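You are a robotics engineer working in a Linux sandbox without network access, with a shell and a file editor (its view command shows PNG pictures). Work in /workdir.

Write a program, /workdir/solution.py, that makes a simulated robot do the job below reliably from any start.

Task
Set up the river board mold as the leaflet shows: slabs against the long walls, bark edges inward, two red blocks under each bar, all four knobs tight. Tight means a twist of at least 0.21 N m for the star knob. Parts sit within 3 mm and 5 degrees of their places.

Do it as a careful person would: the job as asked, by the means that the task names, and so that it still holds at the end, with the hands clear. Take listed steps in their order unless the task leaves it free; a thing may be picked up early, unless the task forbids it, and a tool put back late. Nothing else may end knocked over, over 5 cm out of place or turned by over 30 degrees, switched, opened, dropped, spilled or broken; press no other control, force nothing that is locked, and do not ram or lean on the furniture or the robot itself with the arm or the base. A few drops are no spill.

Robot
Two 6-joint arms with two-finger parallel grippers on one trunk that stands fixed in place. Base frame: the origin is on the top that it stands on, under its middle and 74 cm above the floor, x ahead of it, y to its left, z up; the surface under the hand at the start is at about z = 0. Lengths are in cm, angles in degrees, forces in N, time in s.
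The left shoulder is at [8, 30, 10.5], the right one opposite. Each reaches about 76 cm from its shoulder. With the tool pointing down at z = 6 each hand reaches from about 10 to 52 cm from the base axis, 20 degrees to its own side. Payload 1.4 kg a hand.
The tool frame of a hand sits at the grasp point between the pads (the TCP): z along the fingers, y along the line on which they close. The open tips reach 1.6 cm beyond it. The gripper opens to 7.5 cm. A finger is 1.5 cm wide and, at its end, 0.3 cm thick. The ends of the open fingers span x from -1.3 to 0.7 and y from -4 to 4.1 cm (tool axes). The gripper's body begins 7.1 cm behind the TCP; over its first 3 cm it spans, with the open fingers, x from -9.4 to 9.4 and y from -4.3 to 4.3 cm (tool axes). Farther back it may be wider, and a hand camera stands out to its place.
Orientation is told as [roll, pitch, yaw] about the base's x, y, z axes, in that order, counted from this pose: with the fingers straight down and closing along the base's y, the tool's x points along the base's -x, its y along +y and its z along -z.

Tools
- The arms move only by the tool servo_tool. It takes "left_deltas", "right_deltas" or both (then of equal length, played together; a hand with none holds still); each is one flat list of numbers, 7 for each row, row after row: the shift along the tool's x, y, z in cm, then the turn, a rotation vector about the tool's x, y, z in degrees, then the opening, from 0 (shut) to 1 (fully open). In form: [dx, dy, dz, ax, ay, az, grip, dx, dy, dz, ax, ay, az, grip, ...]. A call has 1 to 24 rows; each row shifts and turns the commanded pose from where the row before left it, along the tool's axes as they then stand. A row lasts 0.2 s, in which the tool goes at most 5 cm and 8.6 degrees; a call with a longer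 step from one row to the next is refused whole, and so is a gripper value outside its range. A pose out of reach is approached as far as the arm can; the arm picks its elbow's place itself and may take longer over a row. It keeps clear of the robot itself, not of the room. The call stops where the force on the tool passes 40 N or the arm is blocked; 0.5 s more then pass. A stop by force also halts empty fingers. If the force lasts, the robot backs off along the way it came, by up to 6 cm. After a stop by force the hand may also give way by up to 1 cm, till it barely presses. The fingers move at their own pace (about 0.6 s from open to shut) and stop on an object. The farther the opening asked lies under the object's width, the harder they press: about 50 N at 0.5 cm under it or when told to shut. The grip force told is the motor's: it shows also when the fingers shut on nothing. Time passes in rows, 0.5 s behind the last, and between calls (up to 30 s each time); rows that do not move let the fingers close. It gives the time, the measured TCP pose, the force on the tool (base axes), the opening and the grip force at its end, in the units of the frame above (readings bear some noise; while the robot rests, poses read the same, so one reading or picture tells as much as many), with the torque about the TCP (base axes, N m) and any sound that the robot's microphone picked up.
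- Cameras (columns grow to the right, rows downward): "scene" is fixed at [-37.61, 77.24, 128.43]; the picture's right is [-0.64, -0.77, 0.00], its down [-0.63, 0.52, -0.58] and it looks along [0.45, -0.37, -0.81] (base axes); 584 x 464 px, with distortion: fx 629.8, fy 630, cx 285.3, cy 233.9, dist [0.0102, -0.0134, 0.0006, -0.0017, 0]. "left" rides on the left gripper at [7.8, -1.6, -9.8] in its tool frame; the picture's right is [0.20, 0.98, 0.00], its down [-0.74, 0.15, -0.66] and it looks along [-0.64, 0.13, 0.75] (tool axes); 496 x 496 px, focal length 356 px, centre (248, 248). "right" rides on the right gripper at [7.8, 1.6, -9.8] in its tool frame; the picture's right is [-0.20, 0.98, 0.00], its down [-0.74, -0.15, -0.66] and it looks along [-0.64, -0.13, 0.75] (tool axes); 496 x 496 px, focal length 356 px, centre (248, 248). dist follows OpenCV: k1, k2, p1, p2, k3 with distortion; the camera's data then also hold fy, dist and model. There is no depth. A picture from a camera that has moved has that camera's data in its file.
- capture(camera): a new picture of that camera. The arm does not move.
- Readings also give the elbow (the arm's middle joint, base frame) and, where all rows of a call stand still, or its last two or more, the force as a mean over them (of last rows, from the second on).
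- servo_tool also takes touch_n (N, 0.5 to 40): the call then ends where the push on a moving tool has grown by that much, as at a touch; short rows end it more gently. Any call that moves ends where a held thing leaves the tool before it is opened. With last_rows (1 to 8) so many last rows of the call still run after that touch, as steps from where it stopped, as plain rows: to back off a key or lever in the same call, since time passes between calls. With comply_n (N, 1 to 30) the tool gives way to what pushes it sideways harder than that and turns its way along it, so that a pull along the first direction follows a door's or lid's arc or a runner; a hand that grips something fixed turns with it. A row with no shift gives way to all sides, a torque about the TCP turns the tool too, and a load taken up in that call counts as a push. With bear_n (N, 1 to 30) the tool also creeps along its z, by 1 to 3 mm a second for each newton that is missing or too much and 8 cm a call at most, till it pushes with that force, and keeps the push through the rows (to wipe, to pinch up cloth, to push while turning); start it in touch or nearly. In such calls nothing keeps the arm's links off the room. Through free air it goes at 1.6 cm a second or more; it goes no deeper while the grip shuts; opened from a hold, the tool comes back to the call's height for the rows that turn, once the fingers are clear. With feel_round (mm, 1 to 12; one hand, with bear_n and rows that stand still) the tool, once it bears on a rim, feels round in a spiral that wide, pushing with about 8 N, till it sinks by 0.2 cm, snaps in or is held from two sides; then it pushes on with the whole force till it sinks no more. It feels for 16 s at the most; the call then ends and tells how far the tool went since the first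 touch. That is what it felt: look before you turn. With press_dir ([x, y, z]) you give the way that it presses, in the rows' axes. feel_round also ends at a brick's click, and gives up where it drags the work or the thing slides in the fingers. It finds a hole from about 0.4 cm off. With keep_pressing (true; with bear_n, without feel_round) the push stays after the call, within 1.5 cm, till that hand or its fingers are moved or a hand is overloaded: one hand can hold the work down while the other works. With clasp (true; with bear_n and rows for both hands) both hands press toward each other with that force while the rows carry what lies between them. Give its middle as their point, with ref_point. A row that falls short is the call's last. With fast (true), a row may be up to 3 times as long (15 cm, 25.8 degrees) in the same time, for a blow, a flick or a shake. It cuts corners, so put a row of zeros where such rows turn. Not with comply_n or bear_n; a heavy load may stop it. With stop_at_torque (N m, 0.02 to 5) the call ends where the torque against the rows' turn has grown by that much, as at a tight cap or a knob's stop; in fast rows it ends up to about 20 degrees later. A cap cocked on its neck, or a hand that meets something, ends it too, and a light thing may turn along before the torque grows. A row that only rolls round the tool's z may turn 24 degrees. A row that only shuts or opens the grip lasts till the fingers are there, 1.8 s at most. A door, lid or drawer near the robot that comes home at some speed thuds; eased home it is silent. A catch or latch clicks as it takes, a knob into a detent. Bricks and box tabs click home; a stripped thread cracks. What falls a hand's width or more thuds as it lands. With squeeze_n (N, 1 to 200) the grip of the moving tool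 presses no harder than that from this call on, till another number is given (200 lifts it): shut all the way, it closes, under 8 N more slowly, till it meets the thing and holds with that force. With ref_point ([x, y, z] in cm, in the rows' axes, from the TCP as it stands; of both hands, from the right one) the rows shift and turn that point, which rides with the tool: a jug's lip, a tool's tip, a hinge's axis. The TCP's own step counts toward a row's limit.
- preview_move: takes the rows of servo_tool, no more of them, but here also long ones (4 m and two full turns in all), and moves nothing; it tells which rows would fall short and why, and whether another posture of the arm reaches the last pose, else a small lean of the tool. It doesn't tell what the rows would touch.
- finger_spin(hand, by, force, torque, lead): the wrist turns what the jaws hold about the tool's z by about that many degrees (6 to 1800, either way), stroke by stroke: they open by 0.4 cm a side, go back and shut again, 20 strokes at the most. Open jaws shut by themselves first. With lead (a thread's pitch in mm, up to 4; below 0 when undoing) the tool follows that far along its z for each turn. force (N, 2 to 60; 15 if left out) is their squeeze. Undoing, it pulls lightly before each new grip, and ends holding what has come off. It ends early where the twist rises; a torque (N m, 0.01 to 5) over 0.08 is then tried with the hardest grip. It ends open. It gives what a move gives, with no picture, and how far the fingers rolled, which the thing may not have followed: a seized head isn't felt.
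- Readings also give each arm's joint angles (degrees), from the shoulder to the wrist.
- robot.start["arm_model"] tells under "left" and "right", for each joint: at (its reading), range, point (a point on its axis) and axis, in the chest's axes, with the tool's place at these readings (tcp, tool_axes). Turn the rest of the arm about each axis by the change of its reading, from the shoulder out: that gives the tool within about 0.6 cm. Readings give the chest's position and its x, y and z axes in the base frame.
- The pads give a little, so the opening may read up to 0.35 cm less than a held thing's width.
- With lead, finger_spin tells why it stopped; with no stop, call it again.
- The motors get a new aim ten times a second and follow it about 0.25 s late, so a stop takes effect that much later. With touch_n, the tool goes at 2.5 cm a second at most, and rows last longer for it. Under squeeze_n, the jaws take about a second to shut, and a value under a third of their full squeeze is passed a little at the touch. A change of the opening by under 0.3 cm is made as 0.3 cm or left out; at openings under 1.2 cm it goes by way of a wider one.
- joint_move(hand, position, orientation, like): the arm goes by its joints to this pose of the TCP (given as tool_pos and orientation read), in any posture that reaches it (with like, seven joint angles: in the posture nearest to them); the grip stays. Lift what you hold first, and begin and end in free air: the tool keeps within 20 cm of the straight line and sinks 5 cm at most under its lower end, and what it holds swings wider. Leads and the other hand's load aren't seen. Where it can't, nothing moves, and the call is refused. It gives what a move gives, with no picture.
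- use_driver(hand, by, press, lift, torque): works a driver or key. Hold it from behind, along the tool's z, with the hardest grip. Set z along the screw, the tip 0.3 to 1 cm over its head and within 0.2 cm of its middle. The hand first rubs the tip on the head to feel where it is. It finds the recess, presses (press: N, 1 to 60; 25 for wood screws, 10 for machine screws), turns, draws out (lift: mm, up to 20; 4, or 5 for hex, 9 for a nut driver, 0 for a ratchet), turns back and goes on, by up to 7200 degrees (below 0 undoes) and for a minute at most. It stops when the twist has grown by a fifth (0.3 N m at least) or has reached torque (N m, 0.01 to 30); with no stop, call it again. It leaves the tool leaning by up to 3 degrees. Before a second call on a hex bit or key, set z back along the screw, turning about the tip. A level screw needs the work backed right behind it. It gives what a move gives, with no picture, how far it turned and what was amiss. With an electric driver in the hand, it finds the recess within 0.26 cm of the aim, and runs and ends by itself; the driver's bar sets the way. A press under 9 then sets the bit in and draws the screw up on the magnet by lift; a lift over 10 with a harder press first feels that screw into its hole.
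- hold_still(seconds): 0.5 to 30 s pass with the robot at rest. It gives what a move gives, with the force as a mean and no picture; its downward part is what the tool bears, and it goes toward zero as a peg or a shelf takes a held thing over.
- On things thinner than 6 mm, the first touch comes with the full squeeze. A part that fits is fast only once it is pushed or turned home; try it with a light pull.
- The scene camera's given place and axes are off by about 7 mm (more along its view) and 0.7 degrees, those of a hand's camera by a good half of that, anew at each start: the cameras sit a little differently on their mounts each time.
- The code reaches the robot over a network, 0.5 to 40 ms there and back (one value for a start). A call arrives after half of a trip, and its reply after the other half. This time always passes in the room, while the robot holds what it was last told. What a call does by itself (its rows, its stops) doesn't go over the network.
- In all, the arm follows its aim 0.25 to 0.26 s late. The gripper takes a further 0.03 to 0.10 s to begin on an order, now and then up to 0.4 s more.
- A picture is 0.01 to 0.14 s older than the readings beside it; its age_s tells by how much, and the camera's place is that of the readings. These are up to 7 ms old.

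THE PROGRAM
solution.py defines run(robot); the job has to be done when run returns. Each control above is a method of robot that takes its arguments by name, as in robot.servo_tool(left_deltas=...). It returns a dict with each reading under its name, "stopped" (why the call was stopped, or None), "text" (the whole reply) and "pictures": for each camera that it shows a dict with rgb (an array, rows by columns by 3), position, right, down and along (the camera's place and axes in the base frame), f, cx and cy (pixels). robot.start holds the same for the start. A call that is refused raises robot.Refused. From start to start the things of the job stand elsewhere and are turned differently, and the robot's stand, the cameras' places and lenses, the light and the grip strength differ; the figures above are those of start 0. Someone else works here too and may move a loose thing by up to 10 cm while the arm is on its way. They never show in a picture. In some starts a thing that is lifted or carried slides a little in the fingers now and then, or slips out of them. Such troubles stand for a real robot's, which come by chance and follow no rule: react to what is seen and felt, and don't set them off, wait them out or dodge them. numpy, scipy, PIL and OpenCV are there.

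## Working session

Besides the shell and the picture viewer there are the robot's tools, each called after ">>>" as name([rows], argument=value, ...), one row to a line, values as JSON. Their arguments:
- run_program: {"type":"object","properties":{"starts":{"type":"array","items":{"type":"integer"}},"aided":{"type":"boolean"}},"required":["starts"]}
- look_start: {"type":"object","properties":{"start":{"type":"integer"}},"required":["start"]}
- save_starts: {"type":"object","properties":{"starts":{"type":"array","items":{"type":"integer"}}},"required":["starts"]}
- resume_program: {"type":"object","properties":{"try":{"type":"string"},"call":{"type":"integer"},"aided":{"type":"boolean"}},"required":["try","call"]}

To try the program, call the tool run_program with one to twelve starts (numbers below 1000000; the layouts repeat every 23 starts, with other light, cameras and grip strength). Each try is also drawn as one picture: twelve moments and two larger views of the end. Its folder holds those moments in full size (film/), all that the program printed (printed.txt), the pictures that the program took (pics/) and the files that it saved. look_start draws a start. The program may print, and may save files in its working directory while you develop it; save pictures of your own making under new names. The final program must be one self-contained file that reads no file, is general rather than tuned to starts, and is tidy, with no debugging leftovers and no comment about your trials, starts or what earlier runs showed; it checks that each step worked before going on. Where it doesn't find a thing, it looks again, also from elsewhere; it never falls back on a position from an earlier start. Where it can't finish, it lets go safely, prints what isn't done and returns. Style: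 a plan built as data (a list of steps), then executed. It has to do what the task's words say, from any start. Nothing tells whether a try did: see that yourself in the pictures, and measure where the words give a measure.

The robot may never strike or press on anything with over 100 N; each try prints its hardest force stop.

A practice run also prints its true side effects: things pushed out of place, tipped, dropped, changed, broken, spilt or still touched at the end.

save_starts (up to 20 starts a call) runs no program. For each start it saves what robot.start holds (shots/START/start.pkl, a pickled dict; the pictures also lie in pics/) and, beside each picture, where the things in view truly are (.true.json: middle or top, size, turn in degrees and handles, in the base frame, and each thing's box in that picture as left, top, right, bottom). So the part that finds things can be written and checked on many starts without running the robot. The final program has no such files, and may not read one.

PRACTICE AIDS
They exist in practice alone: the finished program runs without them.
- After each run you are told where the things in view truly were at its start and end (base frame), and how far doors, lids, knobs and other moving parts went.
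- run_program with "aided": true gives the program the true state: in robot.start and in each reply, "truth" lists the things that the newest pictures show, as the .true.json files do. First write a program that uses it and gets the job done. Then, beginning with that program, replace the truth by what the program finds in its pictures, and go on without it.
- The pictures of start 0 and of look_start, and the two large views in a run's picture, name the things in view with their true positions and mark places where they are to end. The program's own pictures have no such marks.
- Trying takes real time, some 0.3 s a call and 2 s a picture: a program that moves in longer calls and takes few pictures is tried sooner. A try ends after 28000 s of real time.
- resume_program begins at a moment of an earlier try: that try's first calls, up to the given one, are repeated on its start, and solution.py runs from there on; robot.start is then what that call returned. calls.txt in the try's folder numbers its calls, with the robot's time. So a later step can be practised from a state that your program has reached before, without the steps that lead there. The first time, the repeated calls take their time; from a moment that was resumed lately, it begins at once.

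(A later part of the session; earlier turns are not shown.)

>>> run_program(starts=[1,4,5])

```text
start 1: the program ran to its end; ended at 186 s after 57 calls; force stops 0; side effects: none; picture: runs/014_start1/film.png
truly, at the start (base frame, cm): mold base middle [31.7, 29.6, 3.8], turned -86.0 degrees; long white wall middle [31.4, 50.7, 1.5], turned -1.0 degrees; yellow end wall middle [32.6, 72.9, 1.5], turned -81.0 degrees; clamp bar middle [35.3, 61.8, 0.5], turned -86.0 degrees; long white wall middle [37.7, 56.3, 1.5], turned 5.0 degrees; yellow end wall middle [39.5, 66.8, 1.5], turned -82.0 degrees; clamp bar middle [37.7, -3.7, 0.5], turned -88.0 degrees; dark walnut slab middle [31.9, 9.4, 0.9], turned -180.0 degrees; pale maple slab middle [35.0, 2.6, 0.9], turned 180.0 degrees; red block middle [20.9, -6.3, 0.6], turned 102.0 degrees; red block middle [28.5, -14.6, 0.6], turned -113.0 degrees; red block middle [49.5, 3.7, 0.6], turned 85.0 degrees; red block middle [43.2, -15.1, 0.6], turned -48.0 degrees; star knob middle [23.0, 72.8, 1.0], turned -83.0 degrees; star knob middle [40.4, 80.3, 1.0], turned 66.0 degrees; star knob middle [11.8, -17.8, 1.0], turned -79.0 degrees
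truly, at the end (base frame, cm): mold base middle [31.7, 29.6, 3.8], turned -86.0 degrees; long white wall middle [31.4, 50.7, 1.5], turned -1.0 degrees; yellow end wall middle [32.6, 72.9, 1.5], turned -81.0 degrees; clamp bar middle [35.3, 61.8, 0.5], turned -86.0 degrees; long white wall middle [37.7, 56.3, 1.5], turned 5.0 degrees; yellow end wall middle [39.5, 66.8, 1.5], turned -82.0 degrees; clamp bar middle [37.7, -3.7, 0.5], turned -88.0 degrees; dark walnut slab middle [31.9, 9.4, 0.9], turned -180.0 degrees; pale maple slab middle [35.0, 2.6, 0.9], turned 180.0 degrees; red block middle [20.9, -6.3, 0.6], turned 102.0 degrees; red block middle [28.5, -14.6, 0.6], turned -113.0 degrees; red block middle [49.5, 3.7, 0.6], turned 85.0 degrees; red block middle [43.2, -15.1, 0.6], turned -48.0 degrees; star knob middle [23.0, 72.8, 1.0], turned -83.0 degrees; star knob middle [40.4, 80.3, 1.0], turned 66.0 degrees; star knob middle [11.8, -17.8, 1.0], turned -79.0 degrees
I         [-0.4   0.58 -0.73] [0.48 0.53 0.46 0.1  0.1  0.15 0.07 0.03 0.12]
C         [-0.41 -0.16  0.04] [1.04 0.51 0.78 0.14 0.08 0.21 0.07 0.1  0.06]
C1.7      [-0.89  0.02 -0.35] [0.45 0.33 0.55 0.08 0.06 0.14 0.07 0.08 0.12]
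Cslow     [-0.92  0.02 -0.32] [0.64 0.37 0.5  0.07 0.1  0.19 0.09 0.06 0.09]
C1.5slow  [-1.42 -0.46 -0.51] [0.56 0.4  0.19 0.1  0.15 0.15 0.08 0.06 0.18]
C1.5tri   [-1.35  0.09 -0.32] [0.53 0.3  0.29 0.08 0.08 0.09 0.13 0.06 0.09]
Islow     [-1.84 -0.34 -0.49] [0.73 0.38 0.97 0.12 0.21 0.28 0.17 0.12 0.19]
Clong     [-1.52  0.16 -0.54] [0.36 0.37 0.35 0.07 0.07 0.09 0.09 0.06 0.12]
calls 58 pics 0 real 192 robot 191

start 4: the program ran to its end; ended at 186 s after 57 calls; force stops 0; side effects: none; picture: runs/014_start4/film.png
truly, at the start (base frame, cm): mold base middle [32.5, 30.9, 3.8], turned -94.0 degrees; long white wall middle [38.0, 51.0, 1.5], turned -3.0 degrees; yellow end wall middle [12.0, 60.8, 1.5], turned -165.0 degrees; clamp bar middle [32.3, 61.7, 0.5], turned -91.0 degrees; long white wall middle [36.0, 56.7, 1.5], turned -3.0 degrees; yellow end wall middle [45.5, 74.4, 1.5], turned 156.0 degrees; clamp bar middle [39.1, -4.3, 0.5], turned -88.0 degrees; dark walnut slab middle [38.3, 10.7, 0.9], turned 179.0 degrees; pale maple slab middle [44.3, 2.9, 0.9], turned -3.0 degrees; red block middle [25.9, -1.6, 0.6], turned -117.0 degrees; red block middle [26.8, -13.9, 0.6], turned -79.0 degrees; red block middle [32.1, -13.0, 0.6], turned -64.0 degrees; red block middle [42.7, -11.7, 0.6], turned -31.0 degrees; star knob middle [32.1, 78.7, 1.0], turned -167.0 degrees; star knob middle [26.2, 82.9, 1.0], turned -138.0 degrees; star knob middle [19.4, -20.9, 1.0], turned 154.0 degrees
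truly, at the end (base frame, cm): mold base middle [32.5, 30.9, 3.8], turned -94.0 degrees; long white wall middle [38.0, 51.0, 1.5], turned -3.0 degrees; yellow end wall middle [12.0, 60.8, 1.5], turned -165.0 degrees; clamp bar middle [32.3, 61.7, 0.5], turned -91.0 degrees; long white wall middle [36.0, 56.7, 1.5], turned -3.0 degrees; yellow end wall middle [45.5, 74.4, 1.5], turned 156.0 degrees; clamp bar middle [39.1, -4.3, 0.5], turned -88.0 degrees; dark walnut slab middle [38.3, 10.7, 0.9], turned 179.0 degrees; pale maple slab middle [44.3, 2.9, 0.9], turned -3.0 degrees; red block middle [25.9, -1.6, 0.6], turned -117.0 degrees; red block middle [26.8, -13.9, 0.6], turned -79.0 degrees; red block middle [32.1, -13.0, 0.6], turned -64.0 degrees; red block middle [42.7, -11.7, 0.6], turned -31.0 degrees; star knob middle [32.1, 78.7, 1.0], turned -167.0 degrees; star knob middle [26.2, 82.9, 1.0], turned -138.0 degrees; star knob middle [19.4, -20.9, 1.0], turned 154.0 degrees
I         [-0.26 -0.18 -0.7 ] [0.3  0.32 0.73 0.06 0.13 0.16 0.12 0.05 0.16]
C         [0.08 0.03 0.06] [0.67 0.58 0.75 0.13 0.16 0.18 0.09 0.07 0.07]
C1.7      [-0.46 -0.15 -0.33] [0.32 0.28 0.25 0.07 0.06 0.1  0.1  0.05 0.12]
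Cslow     [-0.79 -0.05 -0.45] [0.58 0.47 0.48 0.08 0.1  0.09 0.16 0.07 0.1 ]
C1.5slow  [-0.46 -0.12 -0.45] [0.71 0.46 0.35 0.08 0.12 0.15 0.09 0.1  0.18]
C1.5tri   [-0.84 -0.3  -0.3 ] [0.44 0.3  0.21 0.06 0.14 0.09 0.09 0.09 0.1 ]
Islow     [-1.35 -0.18 -0.79] [0.56 0.29 0.44 0.04 0.11 0.13 0.08 0.1  0.09]
Clong     [-0.93 -0.16 -0.5 ] [0.62 0.36 0.42 0.05 0.11 0.15 0.09 0.1  0.09]
calls 58 pics 0 real 186 robot 185

start 5: the program ran to its end; ended at 186 s after 57 calls; force stops 0; side effects: none; picture: runs/014_start5/film.png
truly, at the start (base frame, cm): mold base middle [33.3, 30.9, 3.8], turned -88.0 degrees; long white wall middle [22.1, 49.8, 1.5], turned 3.0 degrees; yellow end wall middle [24.3, 69.4, 1.5], turned -85.0 degrees; clamp bar middle [32.1, 64.1, 0.5], turned -81.0 degrees; long white wall middle [33.9, 57.1, 1.5], turned -5.0 degrees; yellow end wall middle [43.7, 78.0, 1.5], turned 10.0 degrees; clamp bar middle [39.7, -6.4, 0.5], turned -90.0 degrees; dark walnut slab middle [33.1, 8.9, 0.9], turned -173.0 degrees; pale maple slab middle [29.1, 1.0, 0.9], turned -176.0 degrees; red block middle [14.0, -10.6, 0.6], turned -78.0 degrees; red block middle [28.7, -13.1, 0.6], turned 52.0 degrees; red block middle [33.3, -15.5, 0.6], turned 13.0 degrees; red block middle [39.8, -19.2, 0.6], turned -4.0 degrees; star knob middle [23.4, 81.5, 1.0], turned 48.0 degrees; star knob middle [30.8, 75.5, 1.0], turned 0.0 degrees; star knob middle [7.6, -10.9, 1.0], turned -120.0 degrees
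truly, at the end (base frame, cm): mold base middle [33.3, 30.9, 3.8], turned -88.0 degrees; long white wall middle [22.1, 49.8, 1.5], turned 3.0 degrees; yellow end wall middle [24.3, 69.4, 1.5], turned -85.0 degrees; clamp bar middle [32.1, 64.1, 0.5], turned -81.0 degrees; long white wall middle [33.9, 57.1, 1.5], turned -5.0 degrees; yellow end wall middle [43.7, 78.0, 1.5], turned 10.0 degrees; clamp bar middle [39.7, -6.4, 0.5], turned -90.0 degrees; dark walnut slab middle [33.1, 8.9, 0.9], turned -173.0 degrees; pale maple slab middle [29.1, 1.0, 0.9], turned -176.0 degrees; red block middle [14.0, -10.6, 0.6], turned -78.0 degrees; red block middle [28.7, -13.1, 0.6], turned 52.0 degrees; red block middle [33.3, -15.5, 0.6], turned 13.0 degrees; red block middle [39.8, -19.2, 0.6], turned -4.0 degrees; star knob middle [23.4, 81.5, 1.0], turned 48.0 degrees; star knob middle [30.8, 75.5, 1.0], turned 0.0 degrees; star knob middle [7.6, -10.9, 1.0], turned -120.0 degrees
I         [-0.19  0.15 -0.55] [0.61 0.49 0.76 0.13 0.1  0.19 0.14 0.05 0.11]
C         [-0.07  0.07 -0.21] [0.6  0.54 0.56 0.11 0.12 0.15 0.09 0.04 0.15]
C1.7      [-0.36 -0.01 -0.23] [0.81 0.46 0.33 0.09 0.1  0.11 0.17 0.11 0.14]
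Cslow     [-1.1  -0.24 -0.37] [0.49 0.77 0.4  0.11 0.08 0.08 0.1  0.11 0.09]
C1.5slow  [-1.32 -0.59 -0.41] [0.7  0.6  0.42 0.11 0.14 0.18 0.18 0.07 0.1 ]
C1.5tri   [-0.73 -0.21 -0.38] [0.49 0.29 0.4  0.06 0.1  0.06 0.1  0.12 0.07]
Islow     [-1.32 -0.78 -0.01] [0.84 0.9  0.54 0.21 0.21 0.23 0.15 0.07 0.1 ]
Clong     [-1.33 -0.24 -0.64] [0.56 0.26 0.62 0.08 0.12 0.13 0.1  0.06 0.1 ]
calls 58 pics 0 real 189 robot 189
```

```bash
cd /workdir && ls && wc -l src/* && cat src/p1_geometry.py src/p2_shapes.py
```

```text
__pycache__
build.sh
collect.py
dev.py
kin.py
m1.py
m2.py
pics
rp.py
runs
sheet.py
shots
solution.py
src
start0
t1.py
t10.py
t11.py
t12.py
t13.py
t14.py
t15.py
t16.py
t17.py
t18.py
t19.py
t2.py
t3.py
t4.py
t5.py
t6.py
t7.py
t8.py
t9.py
tri.py
view
wrap.py
x1.py
x2.py
x_survey.py
  130 src/p1_geometry.py
  162 src/p2_shapes.py
  311 src/p3_world.py
  107 src/p4_find.py
  123 src/p5_arm.py
  142 src/p6_plan.py
  325 src/p7_work.py
   34 src/p8_run.py
 1334 total
"""Sets up the river board mold: long walls, end walls, slabs, blocks, bars and knobs.

Lengths are in cm, angles in radians unless a name says otherwise, poses are 4 x 4 matrices.
"""
import functools
import itertools
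from collections import namedtuple

import cv2
import numpy as np
from scipy.spatial.transform import Rotation

rad = np.radians


# ---------------------------------------------------------------- poses

def turn(vector):
    """The rotation matrix of a rotation vector."""
    return cv2.Rodrigues(np.asarray(vector, float))[0]


def turn_vector(matrix):
    return Rotation.from_matrix(matrix).as_rotvec()


def pose(x=0.0, y=0.0, z=0.0, roll=0.0, pitch=0.0, yaw=0.0):
    cr, sr, cp, sp, cy, sy = np.cos(roll), np.sin(roll), np.cos(pitch), np.sin(pitch), np.cos(yaw), np.sin(yaw)
    return np.array([[cy * cp, cy * sp * sr - sy * cr, cy * sp * cr + sy * sr, x],
                     [sy * cp, sy * sp * sr + cy * cr, sy * sp * cr - cy * sr, y],
                     [-sp, cp * sr, cp * cr, z],
                     [0, 0, 0, 1.0]])


def numbers(T):
    """The arguments of pose() that give T."""
    return np.array([*T[:3, 3], np.arctan2(T[2, 1], T[2, 2]), -np.arcsin(np.clip(T[2, 0], -1, 1)), heading(T)])


def heading(T):
    return np.arctan2(T[1, 0], T[0, 0])


def frame(matrix, origin):
    T = np.eye(4)
    T[:3, :3], T[:3, 3] = matrix, origin
    return T


def inverse(T):
    return frame(T[:3, :3].T, -T[:3, :3].T @ T[:3, 3])


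def carry(T, points):
    return np.asarray(points) @ T[:3, :3].T + T[:3, 3]


def raised(T, height):
    return pose(z=height) @ T


def hinge(point, axis, angle):
    matrix = turn(axis * angle)
    return frame(matrix, point - matrix @ point)


def blend(A, B, share):
    matrix = A[:3, :3] @ turn(share * turn_vector(A[:3, :3].T @ B[:3, :3]))
    return frame(matrix, A[:3, 3] + share * (B[:3, 3] - A[:3, 3]))


def apart(A, B):
    """The distance and the angle between two poses."""
    return np.linalg.norm(A[:3, 3] - B[:3, 3]), np.linalg.norm(turn_vector(A[:3, :3].T @ B[:3, :3]))


def wrap(angle, period=2 * np.pi):
    return (angle + period / 2) % period - period / 2


def cross(a, b):
    return a[..., [1, 2, 0]] * b[..., [2, 0, 1]] - a[..., [2, 0, 1]] * b[..., [1, 2, 0]]


DOWN = np.diag([-1.0, 1.0, -1.0, 1.0])


class Chain:
    """The kinematics of one arm, from the robot's own model."""

    JOINTS = [0, 1, 3, 4, 5, 6]

    def __init__(self, start, hand):
        model, chest = start["arm_model"][hand], np.array(start["chest position"])
        self.home = rad(np.array(model["at"])[self.JOINTS])
        self.limits = rad(np.array(model["range"])[self.JOINTS])
        self.points = np.array(model["point"])[self.JOINTS] + chest
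        axes = np.array(model["axis"])[self.JOINTS]
        self.axes = axes / np.linalg.norm(axes, axis=1, keepdims=True)
        self.tool = frame(Rotation.from_matrix(np.array(model["tool_axes"]).T).as_matrix(), model["tcp"] + chest)
        self.foot = self.points[0, :2]

    def forward(self, q):
        """The tool's pose, and a point and the axis of each joint."""
        T, points, axes = np.eye(4), np.empty((6, 3)), np.empty((6, 3))
        for i in range(6):
            points[i], axes[i] = carry(T, self.points[i]), T[:3, :3] @ self.axes[i]
            T = T @ hinge(self.points[i], self.axes[i], q[i] - self.home[i])
        return T @ self.tool, points, axes

    def bearing(self, point):
        return np.arctan2(point[1] - self.foot[1], point[0] - self.foot[0])

    def solve(self, T, near=None):
        """The joint angles for a tool pose, and the room that they leave (below 0: out of reach)."""
        bearing = self.bearing(T[:2, 3])
        spin = wrap(heading(T @ DOWN) - bearing)
        q = np.r_[bearing * self.axes[0, 2], self.home[1:5], spin * self.axes[5, 2]] if near is None else near.copy()
        for _ in range(25):
            now, points, axes = self.forward(q)
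            miss = np.r_[T[:3, 3] - now[:3, 3], 20 * cv2.Rodrigues(T[:3, :3] @ now[:3, :3].T)[0].ravel()]
            if np.linalg.norm(miss) < 0.005:
                q[5] = wrap(q[5])
                return q, np.minimum(q - self.limits[:, 0], self.limits[:, 1] - q).min()
            J = np.hstack([cross(axes, now[:3, 3] - points), 20 * axes]).T
            step = np.linalg.solve(J.T @ J + 0.3 * np.eye(6), J.T @ miss)
            q += step * min(1, 0.5 / np.abs(step).max())
        return q, -1.0


# ---------------------------------------------------------------- the kit

PLATE_TOP, SLAB_TOP, WALL_TOP, BAR_TOP, STUD_TOP = 2.4, 4.2, 5.4, 6.4, 7.6
STUD_X, STUD_Y = 6.0, 7.0
WALL_FACE = 5.7
SLOT_X = 11.5
SLAB_BACK = 2.1
BLOCK_Y = 3.9

Prism = namedtuple("Prism", "outline bottom top")


def shares(count):
    """The middles of about that many equal pieces of the unit interval."""
    count = max(1, round(count))
    return (np.arange(count) + 0.5) / count


def box(length, width):
    return np.array([[-1, -1], [1, -1], [1, 1], [-1, 1]]) * [length / 2, width / 2]


def ring(radius, x=0.0, y=0.0, count=20):
    angles = np.arange(count) * 2 * np.pi / count
    return np.c_[x + radius * np.cos(angles), y + radius * np.sin(angles)]


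class Shape:
    """Upright prisms with holes in the first one's top, and points along their edges."""

    def __init__(self, prisms, holes=(), period=np.pi):
        self.prisms, self.period = prisms, period
        self.outline, self.height = prisms[0].outline, prisms[0].top
        self.low, self.high = self.outline.min(axis=0), self.outline.max(axis=0)
        self.round = period < np.pi
        self.blocks = np.array([[[*p.outline.min(axis=0), p.bottom], [*p.outline.max(axis=0), p.top]] for p in prisms])
        rows = []
        for index, prism in enumerate(prisms):
            rows += self._rim(prism.outline, prism.top, index, False)
            rows += self._rim(prism.outline, prism.bottom, index, True)
            rows += self._corners(prism, index)
        for hole in holes:
            rows += self._rim(hole[::-1], self.height, 0, False)
        self.points, self.tangents, self.fronts, self.backs, self.owner = map(np.array, zip(*rows))

    @staticmethod
    def _sides(outline):
        sides = np.roll(outline, -1, axis=0) - outline
        lengths = np.linalg.norm(sides, axis=1)
        along = np.c_[sides / lengths[:, None], np.zeros(len(sides))]
        return sides, lengths, along, np.c_[along[:, 1], -along[:, 0], along[:, 2]]

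    def _rim(self, outline, z, index, lower):
        """An edge point shows when its front normal faces the camera and its back normal does not."""
        rows = []
        for start, side, length, along, normal in zip(outline, *self._sides(outline)):
            for share in shares(length / 0.45):
                rows.append(([*(start + share * side), z], along, normal if lower else [0, 0, 1], [0, 0, -1], index))
        return rows

    def _corners(self, prism, index):
        _, _, along, normals = self._sides(prism.outline)
        heights = prism.bottom + shares((prism.top - prism.bottom) / 0.4) * (prism.top - prism.bottom)
        return [([*corner, z], [0, 0, 1], normals[a], normals[b], index)
                for i, corner in enumerate(prism.outline) if cross(along[i - 1], along[i])[2] > 0
                for a, b in ((i - 1, i), (i, i - 1)) for z in heights]


def wall_outline():
    notch = [(-12.17, -1.3), (-12.17, -0.6), (-10.83, -0.6), (-10.83, -1.3)]
    return np.array([(-13.5, -1.3), *notch, *[(-x, y) for x, y in notch[::-1]], (13.5, -1.3), (13.5, 1.3), (-13.5, 1.3)])


def slab_outline(*waves):
    """The sawn edge lies on y = SLAB_BACK, the bark edge on the side of -y."""
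    xs = np.linspace(-10.7, 10.7, 45)
    widths = 3.72 + sum(size * np.sin(rate * xs + phase) for size, rate, phase in waves)
    return np.r_[np.c_[xs, SLAB_BACK - widths], [[10.7, SLAB_BACK], [-10.7, SLAB_BACK]]]


def star_outline():
    angles = np.arange(36) * np.pi / 18
    radii = 1.525 + 0.14 * np.cos(6 * angles) + 0.025 * np.cos(12 * angles)
    return np.c_[radii * np.cos(angles), radii * np.sin(angles)]


SHAPES = {
    "base": Shape([Prism(box(30, 20), 0, PLATE_TOP)]
                  + [Prism(ring(0.4, x, y, 12), PLATE_TOP, STUD_TOP - 0.08)
                     for x in (-STUD_X, STUD_X) for y in (-STUD_Y, STUD_Y)]),
    "long wall": Shape([Prism(wall_outline(), 0, 3.0)], [ring(0.48, x, 0, 14) for x in (-STUD_X, STUD_X)], 2 * np.pi),
    "end wall": Shape([Prism(box(12.6, 1.2), 0, 3.0)]),
    "walnut slab": Shape([Prism(slab_outline((0.38, 0.48, -2.78), (0.15, 1.17, -2.38)), 0, 1.8)], period=2 * np.pi),
    "maple slab": Shape([Prism(slab_outline((0.41, 0.45, -0.27), (0.15, 1.17, 2.66)), 0, 1.8)], period=2 * np.pi),
    "block": Shape([Prism(ring(1.2, count=28), 0, 1.2)], period=0),
    "bar": Shape([Prism(box(17, 2.2), 0, 1.0)], [ring(0.48, x, 0, 14) for x in (-STUD_Y, STUD_Y)]),
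    "knob": Shape([Prism(star_outline(), 0, 1.9)], [ring(0.41, count=12)], np.pi / 3),
}

# How a part is held: its width there, the fingertips' height over its bottom, and the point between them.
# Its entry is the height over its seat from which it goes down a stud or between the walls.
Handling = namedtuple("Handling", "width tip middle entry")
HANDLING = {
    "long wall": Handling(2.6, 0.8, (0, 0), STUD_TOP - PLATE_TOP),
    "end wall": Handling(1.2, 0.8, (0, 0), WALL_TOP - PLATE_TOP),
    "walnut slab": Handling(3.33, 0.4, (1.3, 0.43), WALL_TOP - PLATE_TOP),
    "maple slab": Handling(3.67, 0.4, (0.35, 0.27), WALL_TOP - PLATE_TOP),
    "block": Handling(2.4, 0.3, (0, 0), 0.0),
    "bar": Handling(2.2, 0.27, (0, 0), STUD_TOP - WALL_TOP),
    "knob": Handling(3.0, 0.5, (0, 0), STUD_TOP - BAR_TOP),
}

# Cross sections of a finger in the tool frame: z, back x, front x, and inner and outer y beyond the opening.
FINGER = np.array([[1.55, -0.6, 0.6, 0.0, 0.25], [-1.3, -2.9, 0.8, 0.0, 0.65],
                   [-4.3, -6.2, 1.1, 0.1, 1.7], [-6.5, -9.4, 1.2, 0.2, 2.3]])
FINGER_TIP = FINGER[0, 0]
FULLY_OPEN = 7.5

# The outlines that the open left fingers show to their camera, in the tool frame. The right hand mirrors them.
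FINGER_OUTLINES = ([(0.95, -5.49, -4.43), (0.5, -4.56, -1.28), (0.5, -4.45, -0.93), (0.55, -4.02, 1.38),
                    (0.55, -3.95, 1.56), (0.55, -3.72, 1.48), (-0.44, -3.72, 1.55), (-0.82, -3.71, 1.25),
                    (-4.05, -3.90, -2.0)],
                   [(1.18, 5.36, -5.27), (1.1, 5.07, -4.2), (0.98, 4.2, -1.75), (0.95, 4.11, -1.33),
                    (0.66, 3.98, 1.27), (0.66, 3.86, 1.44), (0.6, 3.67, 1.4), (-0.64, 3.8, 1.6),
                    (-2.09, 3.82, 0.02), (-5.24, 4.1, -3.26)])


class FingerShape:
    """The points of the finger outlines, in the form that a Shape gives them."""

    def __init__(self, hand):
        lines = [carry(DOWN, line) * [1, 1 if hand == "left" else -1, 1] for line in FINGER_OUTLINES]
        rows = [(a + share * (b - a), (b - a) / np.linalg.norm(b - a)) for line in lines
                for a, b in zip(line, line[1:]) for share in shares(np.linalg.norm(b - a) / 0.25)]
        self.points, self.tangents = map(np.array, zip(*rows))
        self.fronts, self.backs = np.tile([[0, 0, 1.0]], (len(rows), 1)), np.tile([[0, 0, -1.0]], (len(rows), 1))
        self.owner = np.zeros(len(rows))


def gripper_hulls(opening):
    """The corners of the convex pieces of the fingers and of their rail, in the tool frame."""
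    hulls = [np.array(list(itertools.product((-9.4, 1.2), (-5.0, 5.0), (-9.0, -6.9))))]
    for side in (-1, 1):
        rings = [[(x, side * (opening / 2 + y), z) for x in (back, front) for y in (inner, outer)]
                 for z, back, front, inner, outer in FINGER]
        hulls += [np.array(a + b) for a, b in zip(rings, rings[1:])]
    return hulls


@functools.lru_cache(maxsize=64)
def gripper_balls(hand, opening):
    """Balls that cover the fingers, their rail, the camera and the wrist: middles in the tool frame, and radii."""
    balls = [(x, y, -7.6, 0.9) for x in np.linspace(-8.8, 0.6, 8) for y in np.linspace(-4.5, 4.5, 7)]
    balls += [(-4.4, 0, z, 3.6) for z in (-11, -14, -17)]
    balls += [(x, -1.6 if hand == "left" else 1.6, z, radius) for x, z, radius in ((8.3, -10.3, 2.3), (4.5, -11.5, 1.6))]
    for z in np.linspace(FINGER_TIP, FINGER[-1, 0], 12):
        back, front, inner, outer = (np.interp(-z, -FINGER[:, 0], column) for column in FINGER.T[1:])
        balls += [(x, side * (opening / 2 + y), z, 0) for x in np.linspace(back, front, int((front - back) / 0.8) + 2)
                  for y in (inner, outer) for side in (-1, 1)]
    return np.array(balls)[:, :3], np.array(balls)[:, 3]
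```

```bash
cd /workdir && cat src/p3_world.py src/p4_find.py
```

```text
# ---------------------------------------------------------------- pictures and the estimate of the world

class Reading:
    """What the motors of one arm tell."""

    def __init__(self, reply, hand, chain):
        self.hand = hand
        self.tool = pose(*reply[hand + "_tool_pos"], *rad(reply[hand + "_orientation"])) @ DOWN
        self.q = rad(np.array(reply[hand + "_joint angles"])[Chain.JOINTS])
        self.opening = reply[hand + "_grip_width"]
        self.squeeze = reply[hand + "_grasp_force"]
        self.force = np.array(reply[hand + "_ft_force"])
        _, self.points, self.axes = chain.forward(self.q)


def colour_masks(rgb):
    """Where a picture has the colour of the table and of each kind of part. The fingers serve as a grey card."""
    logs = np.log(cv2.GaussianBlur(rgb.astype(np.float32), (0, 0), 0.9) + 4)
    tints = logs - logs[..., 1:2]
    red, _, blue = np.moveaxis(tints - np.median(tints[400:460, 20:-20], axis=(0, 1)), 2, 0)
    table = (blue - red > 0.25) & (blue - red < 1.0) & (blue > 0.1) & (blue < 0.5)
    light = np.exp(logs[..., 1] - np.median(logs[table, 1] if table.sum() > 3000 else logs[..., 1]))
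    grey = ~table & (np.abs(red) < 0.2) & (np.abs(blue) < 0.25)
    dark = ~table & (light < 0.85) & (np.abs(red) < 0.3) & (np.abs(blue) < 0.35)
    wood = (red > 0.02) & (red < 0.55) & (blue > -0.65) & (red - blue > 0.2)
    masks = {"table": table, "base": grey & (light > 0.7), "long wall": grey & (light > 1.0),
             "bar": grey & (light > 0.7), "end wall": (blue < -0.7) & (red < 0.5),
             "walnut slab": wood & (light < 1.15) | dark, "maple slab": wood & (light > 0.95),
             "block": (red > 0.45) & (blue > -0.55), "knob": dark & grey, "white": grey & (light > 1.2)}
    return {name: mask.astype(np.uint8) for name, mask in masks.items()}


class View:
    """One picture of a hand's camera, with the reading of its arm."""

    def __init__(self, picture, reading):
        self.reading, self.rgb = reading, picture["rgb"]
        self.f, self.centre = picture["f"], np.array([picture["cx"], picture["cy"]]) - 0.5
        axes = np.array([picture["right"], picture["down"], picture["along"]]).T
        self.told = frame(Rotation.from_matrix(axes).as_matrix(), picture["position"])
        self.tone = cv2.GaussianBlur(np.sqrt(self.rgb.astype(np.float32) + 10), (0, 0), 0.6)
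        self.clear = np.ones(self.rgb.shape[:2], np.uint8)
        self.colours = colour_masks(self.rgb)

    def project(self, camera, points):
        local = carry(inverse(camera), points)
        return local[..., :2] / np.maximum(local[..., 2:], 0.5) * self.f + self.centre

    def paint(self, image, camera, points, value):
        pixels = np.clip(self.project(camera, points), -3000, 3000)
        cv2.fillConvexPoly(image, cv2.convexHull(np.round(pixels).astype(np.int32)), value)

    def sample(self, image, pixels, outside=0):
        pixels = pixels.astype(np.float32)
        return cv2.remap(image, pixels[..., 0], pixels[..., 1], cv2.INTER_LINEAR, borderValue=outside)

    def edges(self, pixels, normals, reach):
        """Along each normal, the strength and the exact offset of the picture's edges, pixel by pixel."""
        offsets = np.arange(-reach - 2, reach + 3)
        line = pixels[:, None] + normals[:, None] * offsets[None, :, None]
        beside = normals[:, None, ::-1] * [-1, 1]
        tone = sum(self.sample(self.tone, line + k * beside) for k in (-1.2, 0, 1.2)) / 3
        slope = np.linalg.norm(tone[:, 2:] - tone[:, :-2], axis=2)
        before, here, after = slope[:, :-2], slope[:, 1:-1], slope[:, 2:]
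        peak = (here >= before) & (here > after) & (self.sample(self.clear, line[:, 2:-2]) > 0)
        shift = 0.5 * (before - after) / np.minimum(before - 2 * here + after, -1e-6)
        return peak * here ** 2 / (here ** 2 + 0.55 ** 2), offsets[2:-2] + np.clip(shift, -0.5, 0.5)


class Part:
    """A thing of the kit. Its pose counts from its parent: None (the table), the base, or a hand's name."""

    def __init__(self, kind, shape, slot, parent=None):
        self.kind, self.shape, self.slot, self.parent = kind, shape, slot, parent
        self.known, self.seat = False, None


Sight = namedtuple("Sight", "pixels normals jacobian")

# Spreads of an arm's errors: joint offsets, give under gravity, the foot's mount and the camera's mount.
ARM_SPREAD = np.r_[rad([0.7, 1.0, 1.2, 2.0, 2.0, 5.0]), rad([1.0, 1.0, 1.5]),
                   [0.5, 0.5, 0.3], rad([1.0, 1.0]), [0.3] * 3, rad([0.35] * 3)]
GLANCE_SPREAD = np.r_[[0.13] * 3, rad([0.35] * 3)]


class World:
    """A Kalman filter over the errors of the arms and cameras and the poses of all parts."""

    def __init__(self, kinds):
        spreads = []

        def slot(spread):
            spreads.extend(spread)
            return np.arange(len(spreads) - len(spread), len(spreads))

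        self.slots = {"left": slot(ARM_SPREAD), "right": slot(ARM_SPREAD)}
        self.glance = slot(GLANCE_SPREAD)
        self.parts = [Part(kind, SHAPES[kind], slot(np.zeros(6))) for kind in kinds]
        self.base = self.parts[0]
        self.x, self.P = np.zeros(len(spreads)), np.diag(np.square(spreads))
        self.random = np.random.default_rng(1)

    def reset(self, slot, values, spread):
        self.x[slot] = values
        self.P[slot, :] = self.P[:, slot] = 0
        self.loosen(slot, spread)

    def loosen(self, slot, spread):
        self.P[slot, slot] += np.square(spread)

    def put(self, part, parent, T, spread):
        part.parent, part.known = parent, True
        self.reset(part.slot, numbers(T), spread)

    def arm_error(self, hand, points, axes, x):
        """The motion that takes the tool from where it is read to where it is."""
        values = x[self.slots[hand]]
        angles = values[:6].copy()
        angles[1:4] += values[6:9] * cross(axes[1:4], points[5] - points[1:4])[:, 2] / 30
        T = pose(*(points[0] + values[9:12]), *values[12:14]) @ pose(*-points[0])
        for point, axis, angle in zip(points, axes, angles):
            T = T @ hinge(point, axis, angle)
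        return T

    def tool(self, reading, x=None):
        x = self.x if x is None else x
        return self.arm_error(reading.hand, reading.points, reading.axes, x) @ reading.tool @ pose(*x[self.glance])

    def camera(self, view, x=None):
        x = self.x if x is None else x
        mount = inverse(view.reading.tool) @ view.told @ pose(*x[self.slots[view.reading.hand][-6:]])
        return self.tool(view.reading, x) @ mount

    def place(self, part, reading=None, x=None):
        """The pose of a part in the base frame; a held part needs the reading of its arm."""
        x = self.x if x is None else x
        T = pose(*x[part.slot])
        if isinstance(part.parent, str):
            return self.tool(reading, x) @ DOWN @ T
        return T if part.parent is None else self.place(part.parent, None, x) @ T

    def in_view(self, view):
        owners = (None, view.reading.hand, self.base if self.base.known else None)
        return [part for part in self.parts if part.known and part.parent in owners]

    def open(self, view):
        """Begins the work on a picture: each has a small error of its own, and the gripper hides some of it."""
        self.reset(self.glance, 0, GLANCE_SPREAD)
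        view.clear[:] = 1
        camera = inverse(self.tool(view.reading)) @ self.camera(view)
        for hull in gripper_hulls(view.reading.opening):
            view.paint(view.clear, camera, hull, 0)
        view.clear = cv2.erode(view.clear, np.ones((9, 9), np.uint8), borderValue=0)

    def twists(self, function, slot):
        """How a pose moves with each number of the state: velocity of the origin, then of the turn."""
        back, G = inverse(function(self.x)), np.zeros((6, len(self.x)))
        for i in slot:
            x = self.x.copy()
            x[i] += 1e-5
            D = (function(x) @ back - np.eye(4)) * 1e5
            G[:, i] = *D[:3, 3], D[2, 1], D[0, 2], D[1, 0]
        return G

    def hidden(self, view, eye, points, part, owner):
        """Which of a part's points lie behind another prism."""
        hidden = np.zeros(len(points), bool)
        for other in self.in_view(view):
            T = inverse(self.place(other, view.reading))
            start = carry(T, points)
            ray = carry(T, eye) - start + 1e-9
            for index, (low, high) in enumerate(other.shape.blocks):
                a, b = (low + 0.04 - start) / ray, (high - 0.04 - start) / ray
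                enter, leave = np.minimum(a, b).max(axis=1), np.maximum(a, b).min(axis=1)
                hidden |= (enter < leave) & (leave > 0.01) & (enter < 1) & ((other is not part) | (owner != index))
        return hidden

    def sight(self, view, parts):
        """The edge points that should show, and how each moves along its normal with the state."""
        camera = self.camera(view)
        eye = camera[:3, 3]
        own = np.r_[self.slots[view.reading.hand], self.glance]
        camera_twists = self.twists(lambda x: self.camera(view, x), own)
        found = []
        for part in parts:
            shape, T = part.shape, self.place(part, view.reading)
            rays = carry(inverse(T), eye) - shape.points
            rays /= np.linalg.norm(rays, axis=1, keepdims=True)
            margin = np.where(shape.backs[:, 2] < 0, 0.06, 0)
            show = (np.sum(rays * shape.fronts, axis=1) > margin) & (np.sum(rays * shape.backs, axis=1) < 0)
            points = carry(T, shape.points)
            show &= carry(inverse(camera), points)[:, 2] > 3
            show &= view.sample(view.clear, view.project(camera, points)[None])[0] > 0
            show[show] = ~self.hidden(view, eye, points[show], part, shape.owner[show])
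            points = points[show]
            local, pixels = carry(inverse(camera), points), view.project(camera, points)
            along = view.project(camera, points + 0.01 * shape.tangents[show] @ T[:3, :3].T) - pixels
            normals = along[:, ::-1] * [1, -1] / (np.linalg.norm(along, axis=1, keepdims=True) + 1e-12)
            slope = np.c_[normals, -np.sum(normals * local[:, :2], axis=1) / local[:, 2]] * view.f / local[:, 2:]
            slope = slope @ camera[:3, :3].T
            moved = np.r_[part.slot, own if isinstance(part.parent, str) else self.base.slot]
            twists = self.twists(lambda x: self.place(part, view.reading, x), moved) - camera_twists
            found.append((pixels, normals, np.c_[slope, cross(points, slope)] @ twists))
        return Sight(*map(np.concatenate, zip(*found)))

    def search(self, view, sight, root):
        """The change of the state, in units of its spread, that lays most edge points on edges of the picture."""
        J = sight.jacobian @ root
        values, modes = np.linalg.eigh(J.T @ J / len(J))
        keep = max(1, np.sum(values > 0.1))
        modes, typical = modes[:, ::-1][:, :keep], np.sqrt(values[::-1][:keep])
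        moves = J @ modes
        reach = int(np.clip(3 * np.linalg.norm(moves, axis=1).max(), 6, 70))
        strength, _ = view.edges(sight.pixels, sight.normals, reach)
        leverage = np.linalg.norm(moves / typical, axis=1) ** 1.5
        some = np.searchsorted(np.cumsum(leverage), (np.arange(200) + 0.5) / 200 * leverage.sum())
        moves, strength, rows = moves[some], strength[some].astype(np.float32), np.arange(len(some))
        guesses, scale = np.zeros((1, keep)), 1.1
        for blur in [b for b in (14, 10, 7, 5, 3.5, 2.5, 1.8, 1.3, 1.0) if b < max(0.6 * typical[0], 1.9)]:
            span = np.arange(-int(3 * blur), int(3 * blur) + 1)
            padded = np.pad(strength, ((0, 0), (span[-1], span[-1])))
            score = np.max([np.exp(-0.5 * (s / blur) ** 2) * padded[:, i:i + strength.shape[1]]
                            for i, s in enumerate(span)], axis=0)
            score[:, [0, -1]] = 0
            for _ in range(2):
                children = np.repeat(guesses, 1800 // len(guesses), axis=0)
                guesses = np.r_[guesses, children + scale * self.random.standard_normal(children.shape)]
                columns = np.clip(np.rint(guesses @ moves.T).astype(int) + reach, 0, 2 * reach)
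                merit = score[rows, columns].mean(axis=1) - 0.004 * np.sum(guesses ** 2, axis=1)
                guesses = guesses[np.argsort(-merit)[:60]]
                scale = np.minimum(0.5, 0.5 * blur / typical)
        return modes @ guesses[0]

    def match(self, view, parts, least=0.45, few=14):
        """Fits the parts' edges to the picture and returns the share that agrees (None if too few should show).

        The state takes the result over only when that share is at least the one asked for.
        """
        before = self.x.copy()
        sight = self.sight(view, parts)
        if len(sight.pixels) < few:
            return None
        values, vectors = np.linalg.eigh(self.P)
        root = vectors[:, values > 1e-11] * np.sqrt(values[values > 1e-11])
        change = self.search(view, sight, root)
        for widths in ((3.0, 2.0, 1.5), (1.5, 1.0, 0.8, 0.8)):
            self.x = before + root @ change
            sight = self.sight(view, parts)
            if len(sight.pixels) < few:
                self.x = before
                return None
            J, start = sight.jacobian @ root, change
            strength, offsets = view.edges(sight.pixels, sight.normals, 9)
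            rows = np.arange(len(J))
            for width in widths:
                misses = offsets - (J @ (change - start))[:, None]
                weights = strength * np.exp(-0.5 * (misses / width) ** 2)
                best = weights.argmax(axis=1)
                weight = weights[rows, best] / (1.0 + len(J) / 60)
                information = np.eye(len(change)) + J.T @ (J * weight[:, None])
                change = np.linalg.solve(information, J.T @ (weight * (offsets[rows, best] + J @ start)))
        leverage = np.sum(J @ np.linalg.inv(np.eye(len(change)) + J.T @ J / 60) * J, axis=1) ** 0.75 + 1e-9
        share = np.average(np.max((strength > 0.25) * (np.abs(misses) < 1.3), axis=1), weights=leverage)
        if share < least:
            self.x = before
        else:
            self.x, self.P = before + root @ change, root @ np.linalg.solve(information, root.T)
        return share

    def follow(self, view, parts, spreads, least):
        """Matches parts of which the first may have moved, by the least of these spreads that explains the picture."""
        before, share = self.P.copy(), None
        for spread in spreads:
            self.loosen(parts[0].slot, spread)
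            share = self.match(view, parts, least)
            if share is not None and share >= least:
                break
            self.P = before.copy()
        print('   follow',parts[0].kind,share and round(share,2),spread[0])  #DEV
        return None if share is None else share >= least

    def match_fingers(self, view):
        """Finds how the camera sits on its mount from the open fingers in its picture."""
        hand = view.reading.hand
        self.open(view)
        view.clear[:] = 1
        return self.match(view, [Part("fingers", FingerShape(hand), np.arange(0), hand)], least=0.55)

    def propose(self, view, part, T, spread):
        """Puts a part where this picture seems to show it: that place shares the camera's error."""
        G = self.twists(lambda x: self.camera(view, x), np.r_[self.slots[view.reading.hand], self.glance])
        ray, shifts = T[:3, 3] - self.camera(view)[:3, 3], G[:3].T + cross(G[3:].T, T[:3, 3])
        J = np.vstack([(shifts - shifts[:, 2:] * ray / ray[2]).T, 0 * G[3:5], G[5]])
        self.put(part, None, T, spread)
        A = np.eye(len(self.x))
        A[part.slot] += J
        self.P = A @ self.P @ A.T

    def choose(self, view, part, poses, spread, least):
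        """Tries a part at each of these poses, and keeps the one that fits the picture best, if any fits."""
        best = before = (least, self.x.copy(), self.P.copy(), part.parent, part.known)
        for T in poses:
            self.x, self.P = before[1].copy(), before[2].copy()
            self.propose(view, part, T, spread)
            share = self.match(view, [part]) or 0
            if share > best[0]:
                best = (share, self.x, self.P, None, True)
        _, self.x, self.P, part.parent, part.known = best
        return best is not before


# ---------------------------------------------------------------- finding the parts and what else stands about

CELL = 0.35
FLAT = np.r_[0, 0, 0.03, rad(0.1), rad(0.1), 0]


def lying(shift, angle):
    """The spread of the pose of a part that lies flat."""
    return FLAT + [shift, shift, 0, 0, 0, angle]


def stencils(shape, yaw):
    """Weights for the inside of a part's footprint and for a rim round it, in which its ends count more."""
    half = (shape.high - shape.low) / 2
    steps = CELL * np.arange(-int((np.linalg.norm(half) + 2) / CELL), int((np.linalg.norm(half) + 2) / CELL) + 1)
    local = np.abs(np.dstack(np.meshgrid(steps, steps)) @ pose(yaw=yaw)[:2, :2])
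    beyond = np.linalg.norm(local, axis=2) - half[1] if shape.round else np.max(local - half, axis=2)
    margin = min(0.6, 0.1 + 0.2 * half[1])
    core = beyond < -margin
    rim = (beyond > margin) * (beyond < margin + 0.8) * (1 + 3 * (local[..., 0] > half[0]) * (not shape.round))
    return core / core.sum(), rim / rim.sum()


def unexplained(world, view, skip=None):
    """The part of a picture that neither the gripper nor a known part takes up."""
    free, camera = view.clear.copy(), world.camera(view)
    for part in world.in_view(view):
        for prism in part.shape.prisms if part is not skip else ():
            corners = [(*corner, z) for corner in prism.outline for z in (prism.bottom, prism.top)]
            view.paint(free, camera, carry(world.place(part, view.reading), corners), 0)
    return free


def candidates(world, view, part, centre, radius, least):
    """Poses on the table near a point at which a part's colour fills its outline and the table shows round it."""
    shape, camera = part.shape, world.camera(view)
    steps = np.arange(-radius - shape.high[0] - 2, radius + shape.high[0] + 2, CELL)
    xs, ys = np.meshgrid(centre[0] + steps, centre[1] + steps)
    top, foot = (view.project(camera, np.dstack([xs, ys, 0 * xs + z])) for z in (shape.height, 0.1))
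    seen = view.sample(unexplained(world, view, part), top).astype(np.float32)
    table = np.maximum(*(view.sample(view.colours["table"], pixels) for pixels in (top, foot))).astype(np.float32)
    filled = view.sample(view.colours[part.kind], top) * (1 - table)
    if np.sum(filled * seen) * CELL ** 2 < 0.4 * np.prod(shape.high - shape.low):
        return []
    evidence = seen * (filled - 0.5), seen * (table - 0.5)
    yaws = [0.0] if shape.round else np.linspace(0, np.pi, 45, endpoint=False)
    scores = [sum(cv2.filter2D(image, -1, kernel, borderType=cv2.BORDER_CONSTANT)
                  for image, kernel in zip(evidence, stencils(shape, yaw))) for yaw in yaws]
    best, turned = np.max(scores, axis=0), np.argmax(scores, axis=0)
    best[np.hypot(xs - centre[0], ys - centre[1]) > radius] = 0
    best = cv2.GaussianBlur(best, (3, 3), 0.5)
    found = []
    while len(found) < 4 and best.max() > least:
        at = np.unravel_index(best.argmax(), best.shape)
        found.append(pose(xs[at], ys[at], yaw=yaws[turned[at]]))
        local = carry(inverse(found[-1]), np.dstack([xs, ys, 0 * xs]))
        best[np.all(np.abs(local[..., :2]) < 2 * shape.high, axis=2)] = 0
    return found


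def discover(world, view, part, least, centre=None, radius=38.0):
    """Looks for a part all over a picture, or near a point. Tells whether it was found."""
    centre = world.camera(view)[:2, 3] if centre is None else centre
    turns = {2 * np.pi: (0, np.pi), np.pi / 3: (0, np.pi / 6)}.get(part.shape.period, (0,))
    spread = lying(0.6, rad(10 if part.kind == "knob" else 2.5))
    return any(world.choose(view, part, [T @ pose(yaw=yaw) for yaw in turns], spread, least=0.7)
               for T in candidates(world, view, part, centre, radius, least - 0.25 * (part is world.base)))


class Room:
    """A map of the table: where it is bare, and where things stand that are not of the kit."""

    ORIGIN, SIZE, STEP = np.array([-20.0, -65.0]), (360, 220), 0.5
    LOW, TALL = 2.5, 10.6

    def __init__(self):
        rows, columns = np.indices(self.SIZE)
        self.grid = self.ORIGIN + self.STEP * np.dstack([columns, rows])
        self.bare, self.covered, self.white, self.seen = np.zeros((4, *self.SIZE))
        self.gaps = {}

    def add(self, world, view):
        camera, free = world.camera(view), unexplained(world, view)
        low, high = (view.project(camera, np.dstack([self.grid, np.full(self.SIZE, z)])) for z in (0.0, self.TALL - 0.4))
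        near = np.linalg.norm(self.grid - camera[:2, 3], axis=2) < 1.3 * camera[2, 3]
        table, shown = view.sample(view.colours["table"], low), view.sample(cv2.erode(free, None, iterations=3), low)
        self.bare += near * shown * table
        self.covered += near * shown * (1 - table)
        self.seen += near * view.sample(free, high)
        self.white += near * view.sample(free * view.colours["white"], high)

    def finish(self):
        """Flat things only hide the table. Tall ones, the paint jars and the leaflet, are white at a jar's height."""
        def tidy(mask, width):
            disc = cv2.getStructuringElement(cv2.MORPH_ELLIPSE, (width, width))
            return cv2.morphologyEx(mask.astype(np.uint8), cv2.MORPH_OPEN, disc)

        low = tidy((self.covered > 0) & (self.bare == 0), 5)
        tall = tidy((self.covered >= self.bare) & (self.white > 0.7 * self.seen), 7) * cv2.dilate(low, None, iterations=9)
        self.gaps = {height: self.STEP * (cv2.distanceTransform(1 - mask, cv2.DIST_L2, 5) - 1)
                     for height, mask in ((self.LOW, low), (self.TALL, tall))}

    def cells(self, points):
        columns, rows = np.rint((points[:, :2] - self.ORIGIN) / self.STEP).astype(int).T
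        return np.clip(rows, 0, self.SIZE[0] - 1), np.clip(columns, 0, self.SIZE[1] - 1)
```

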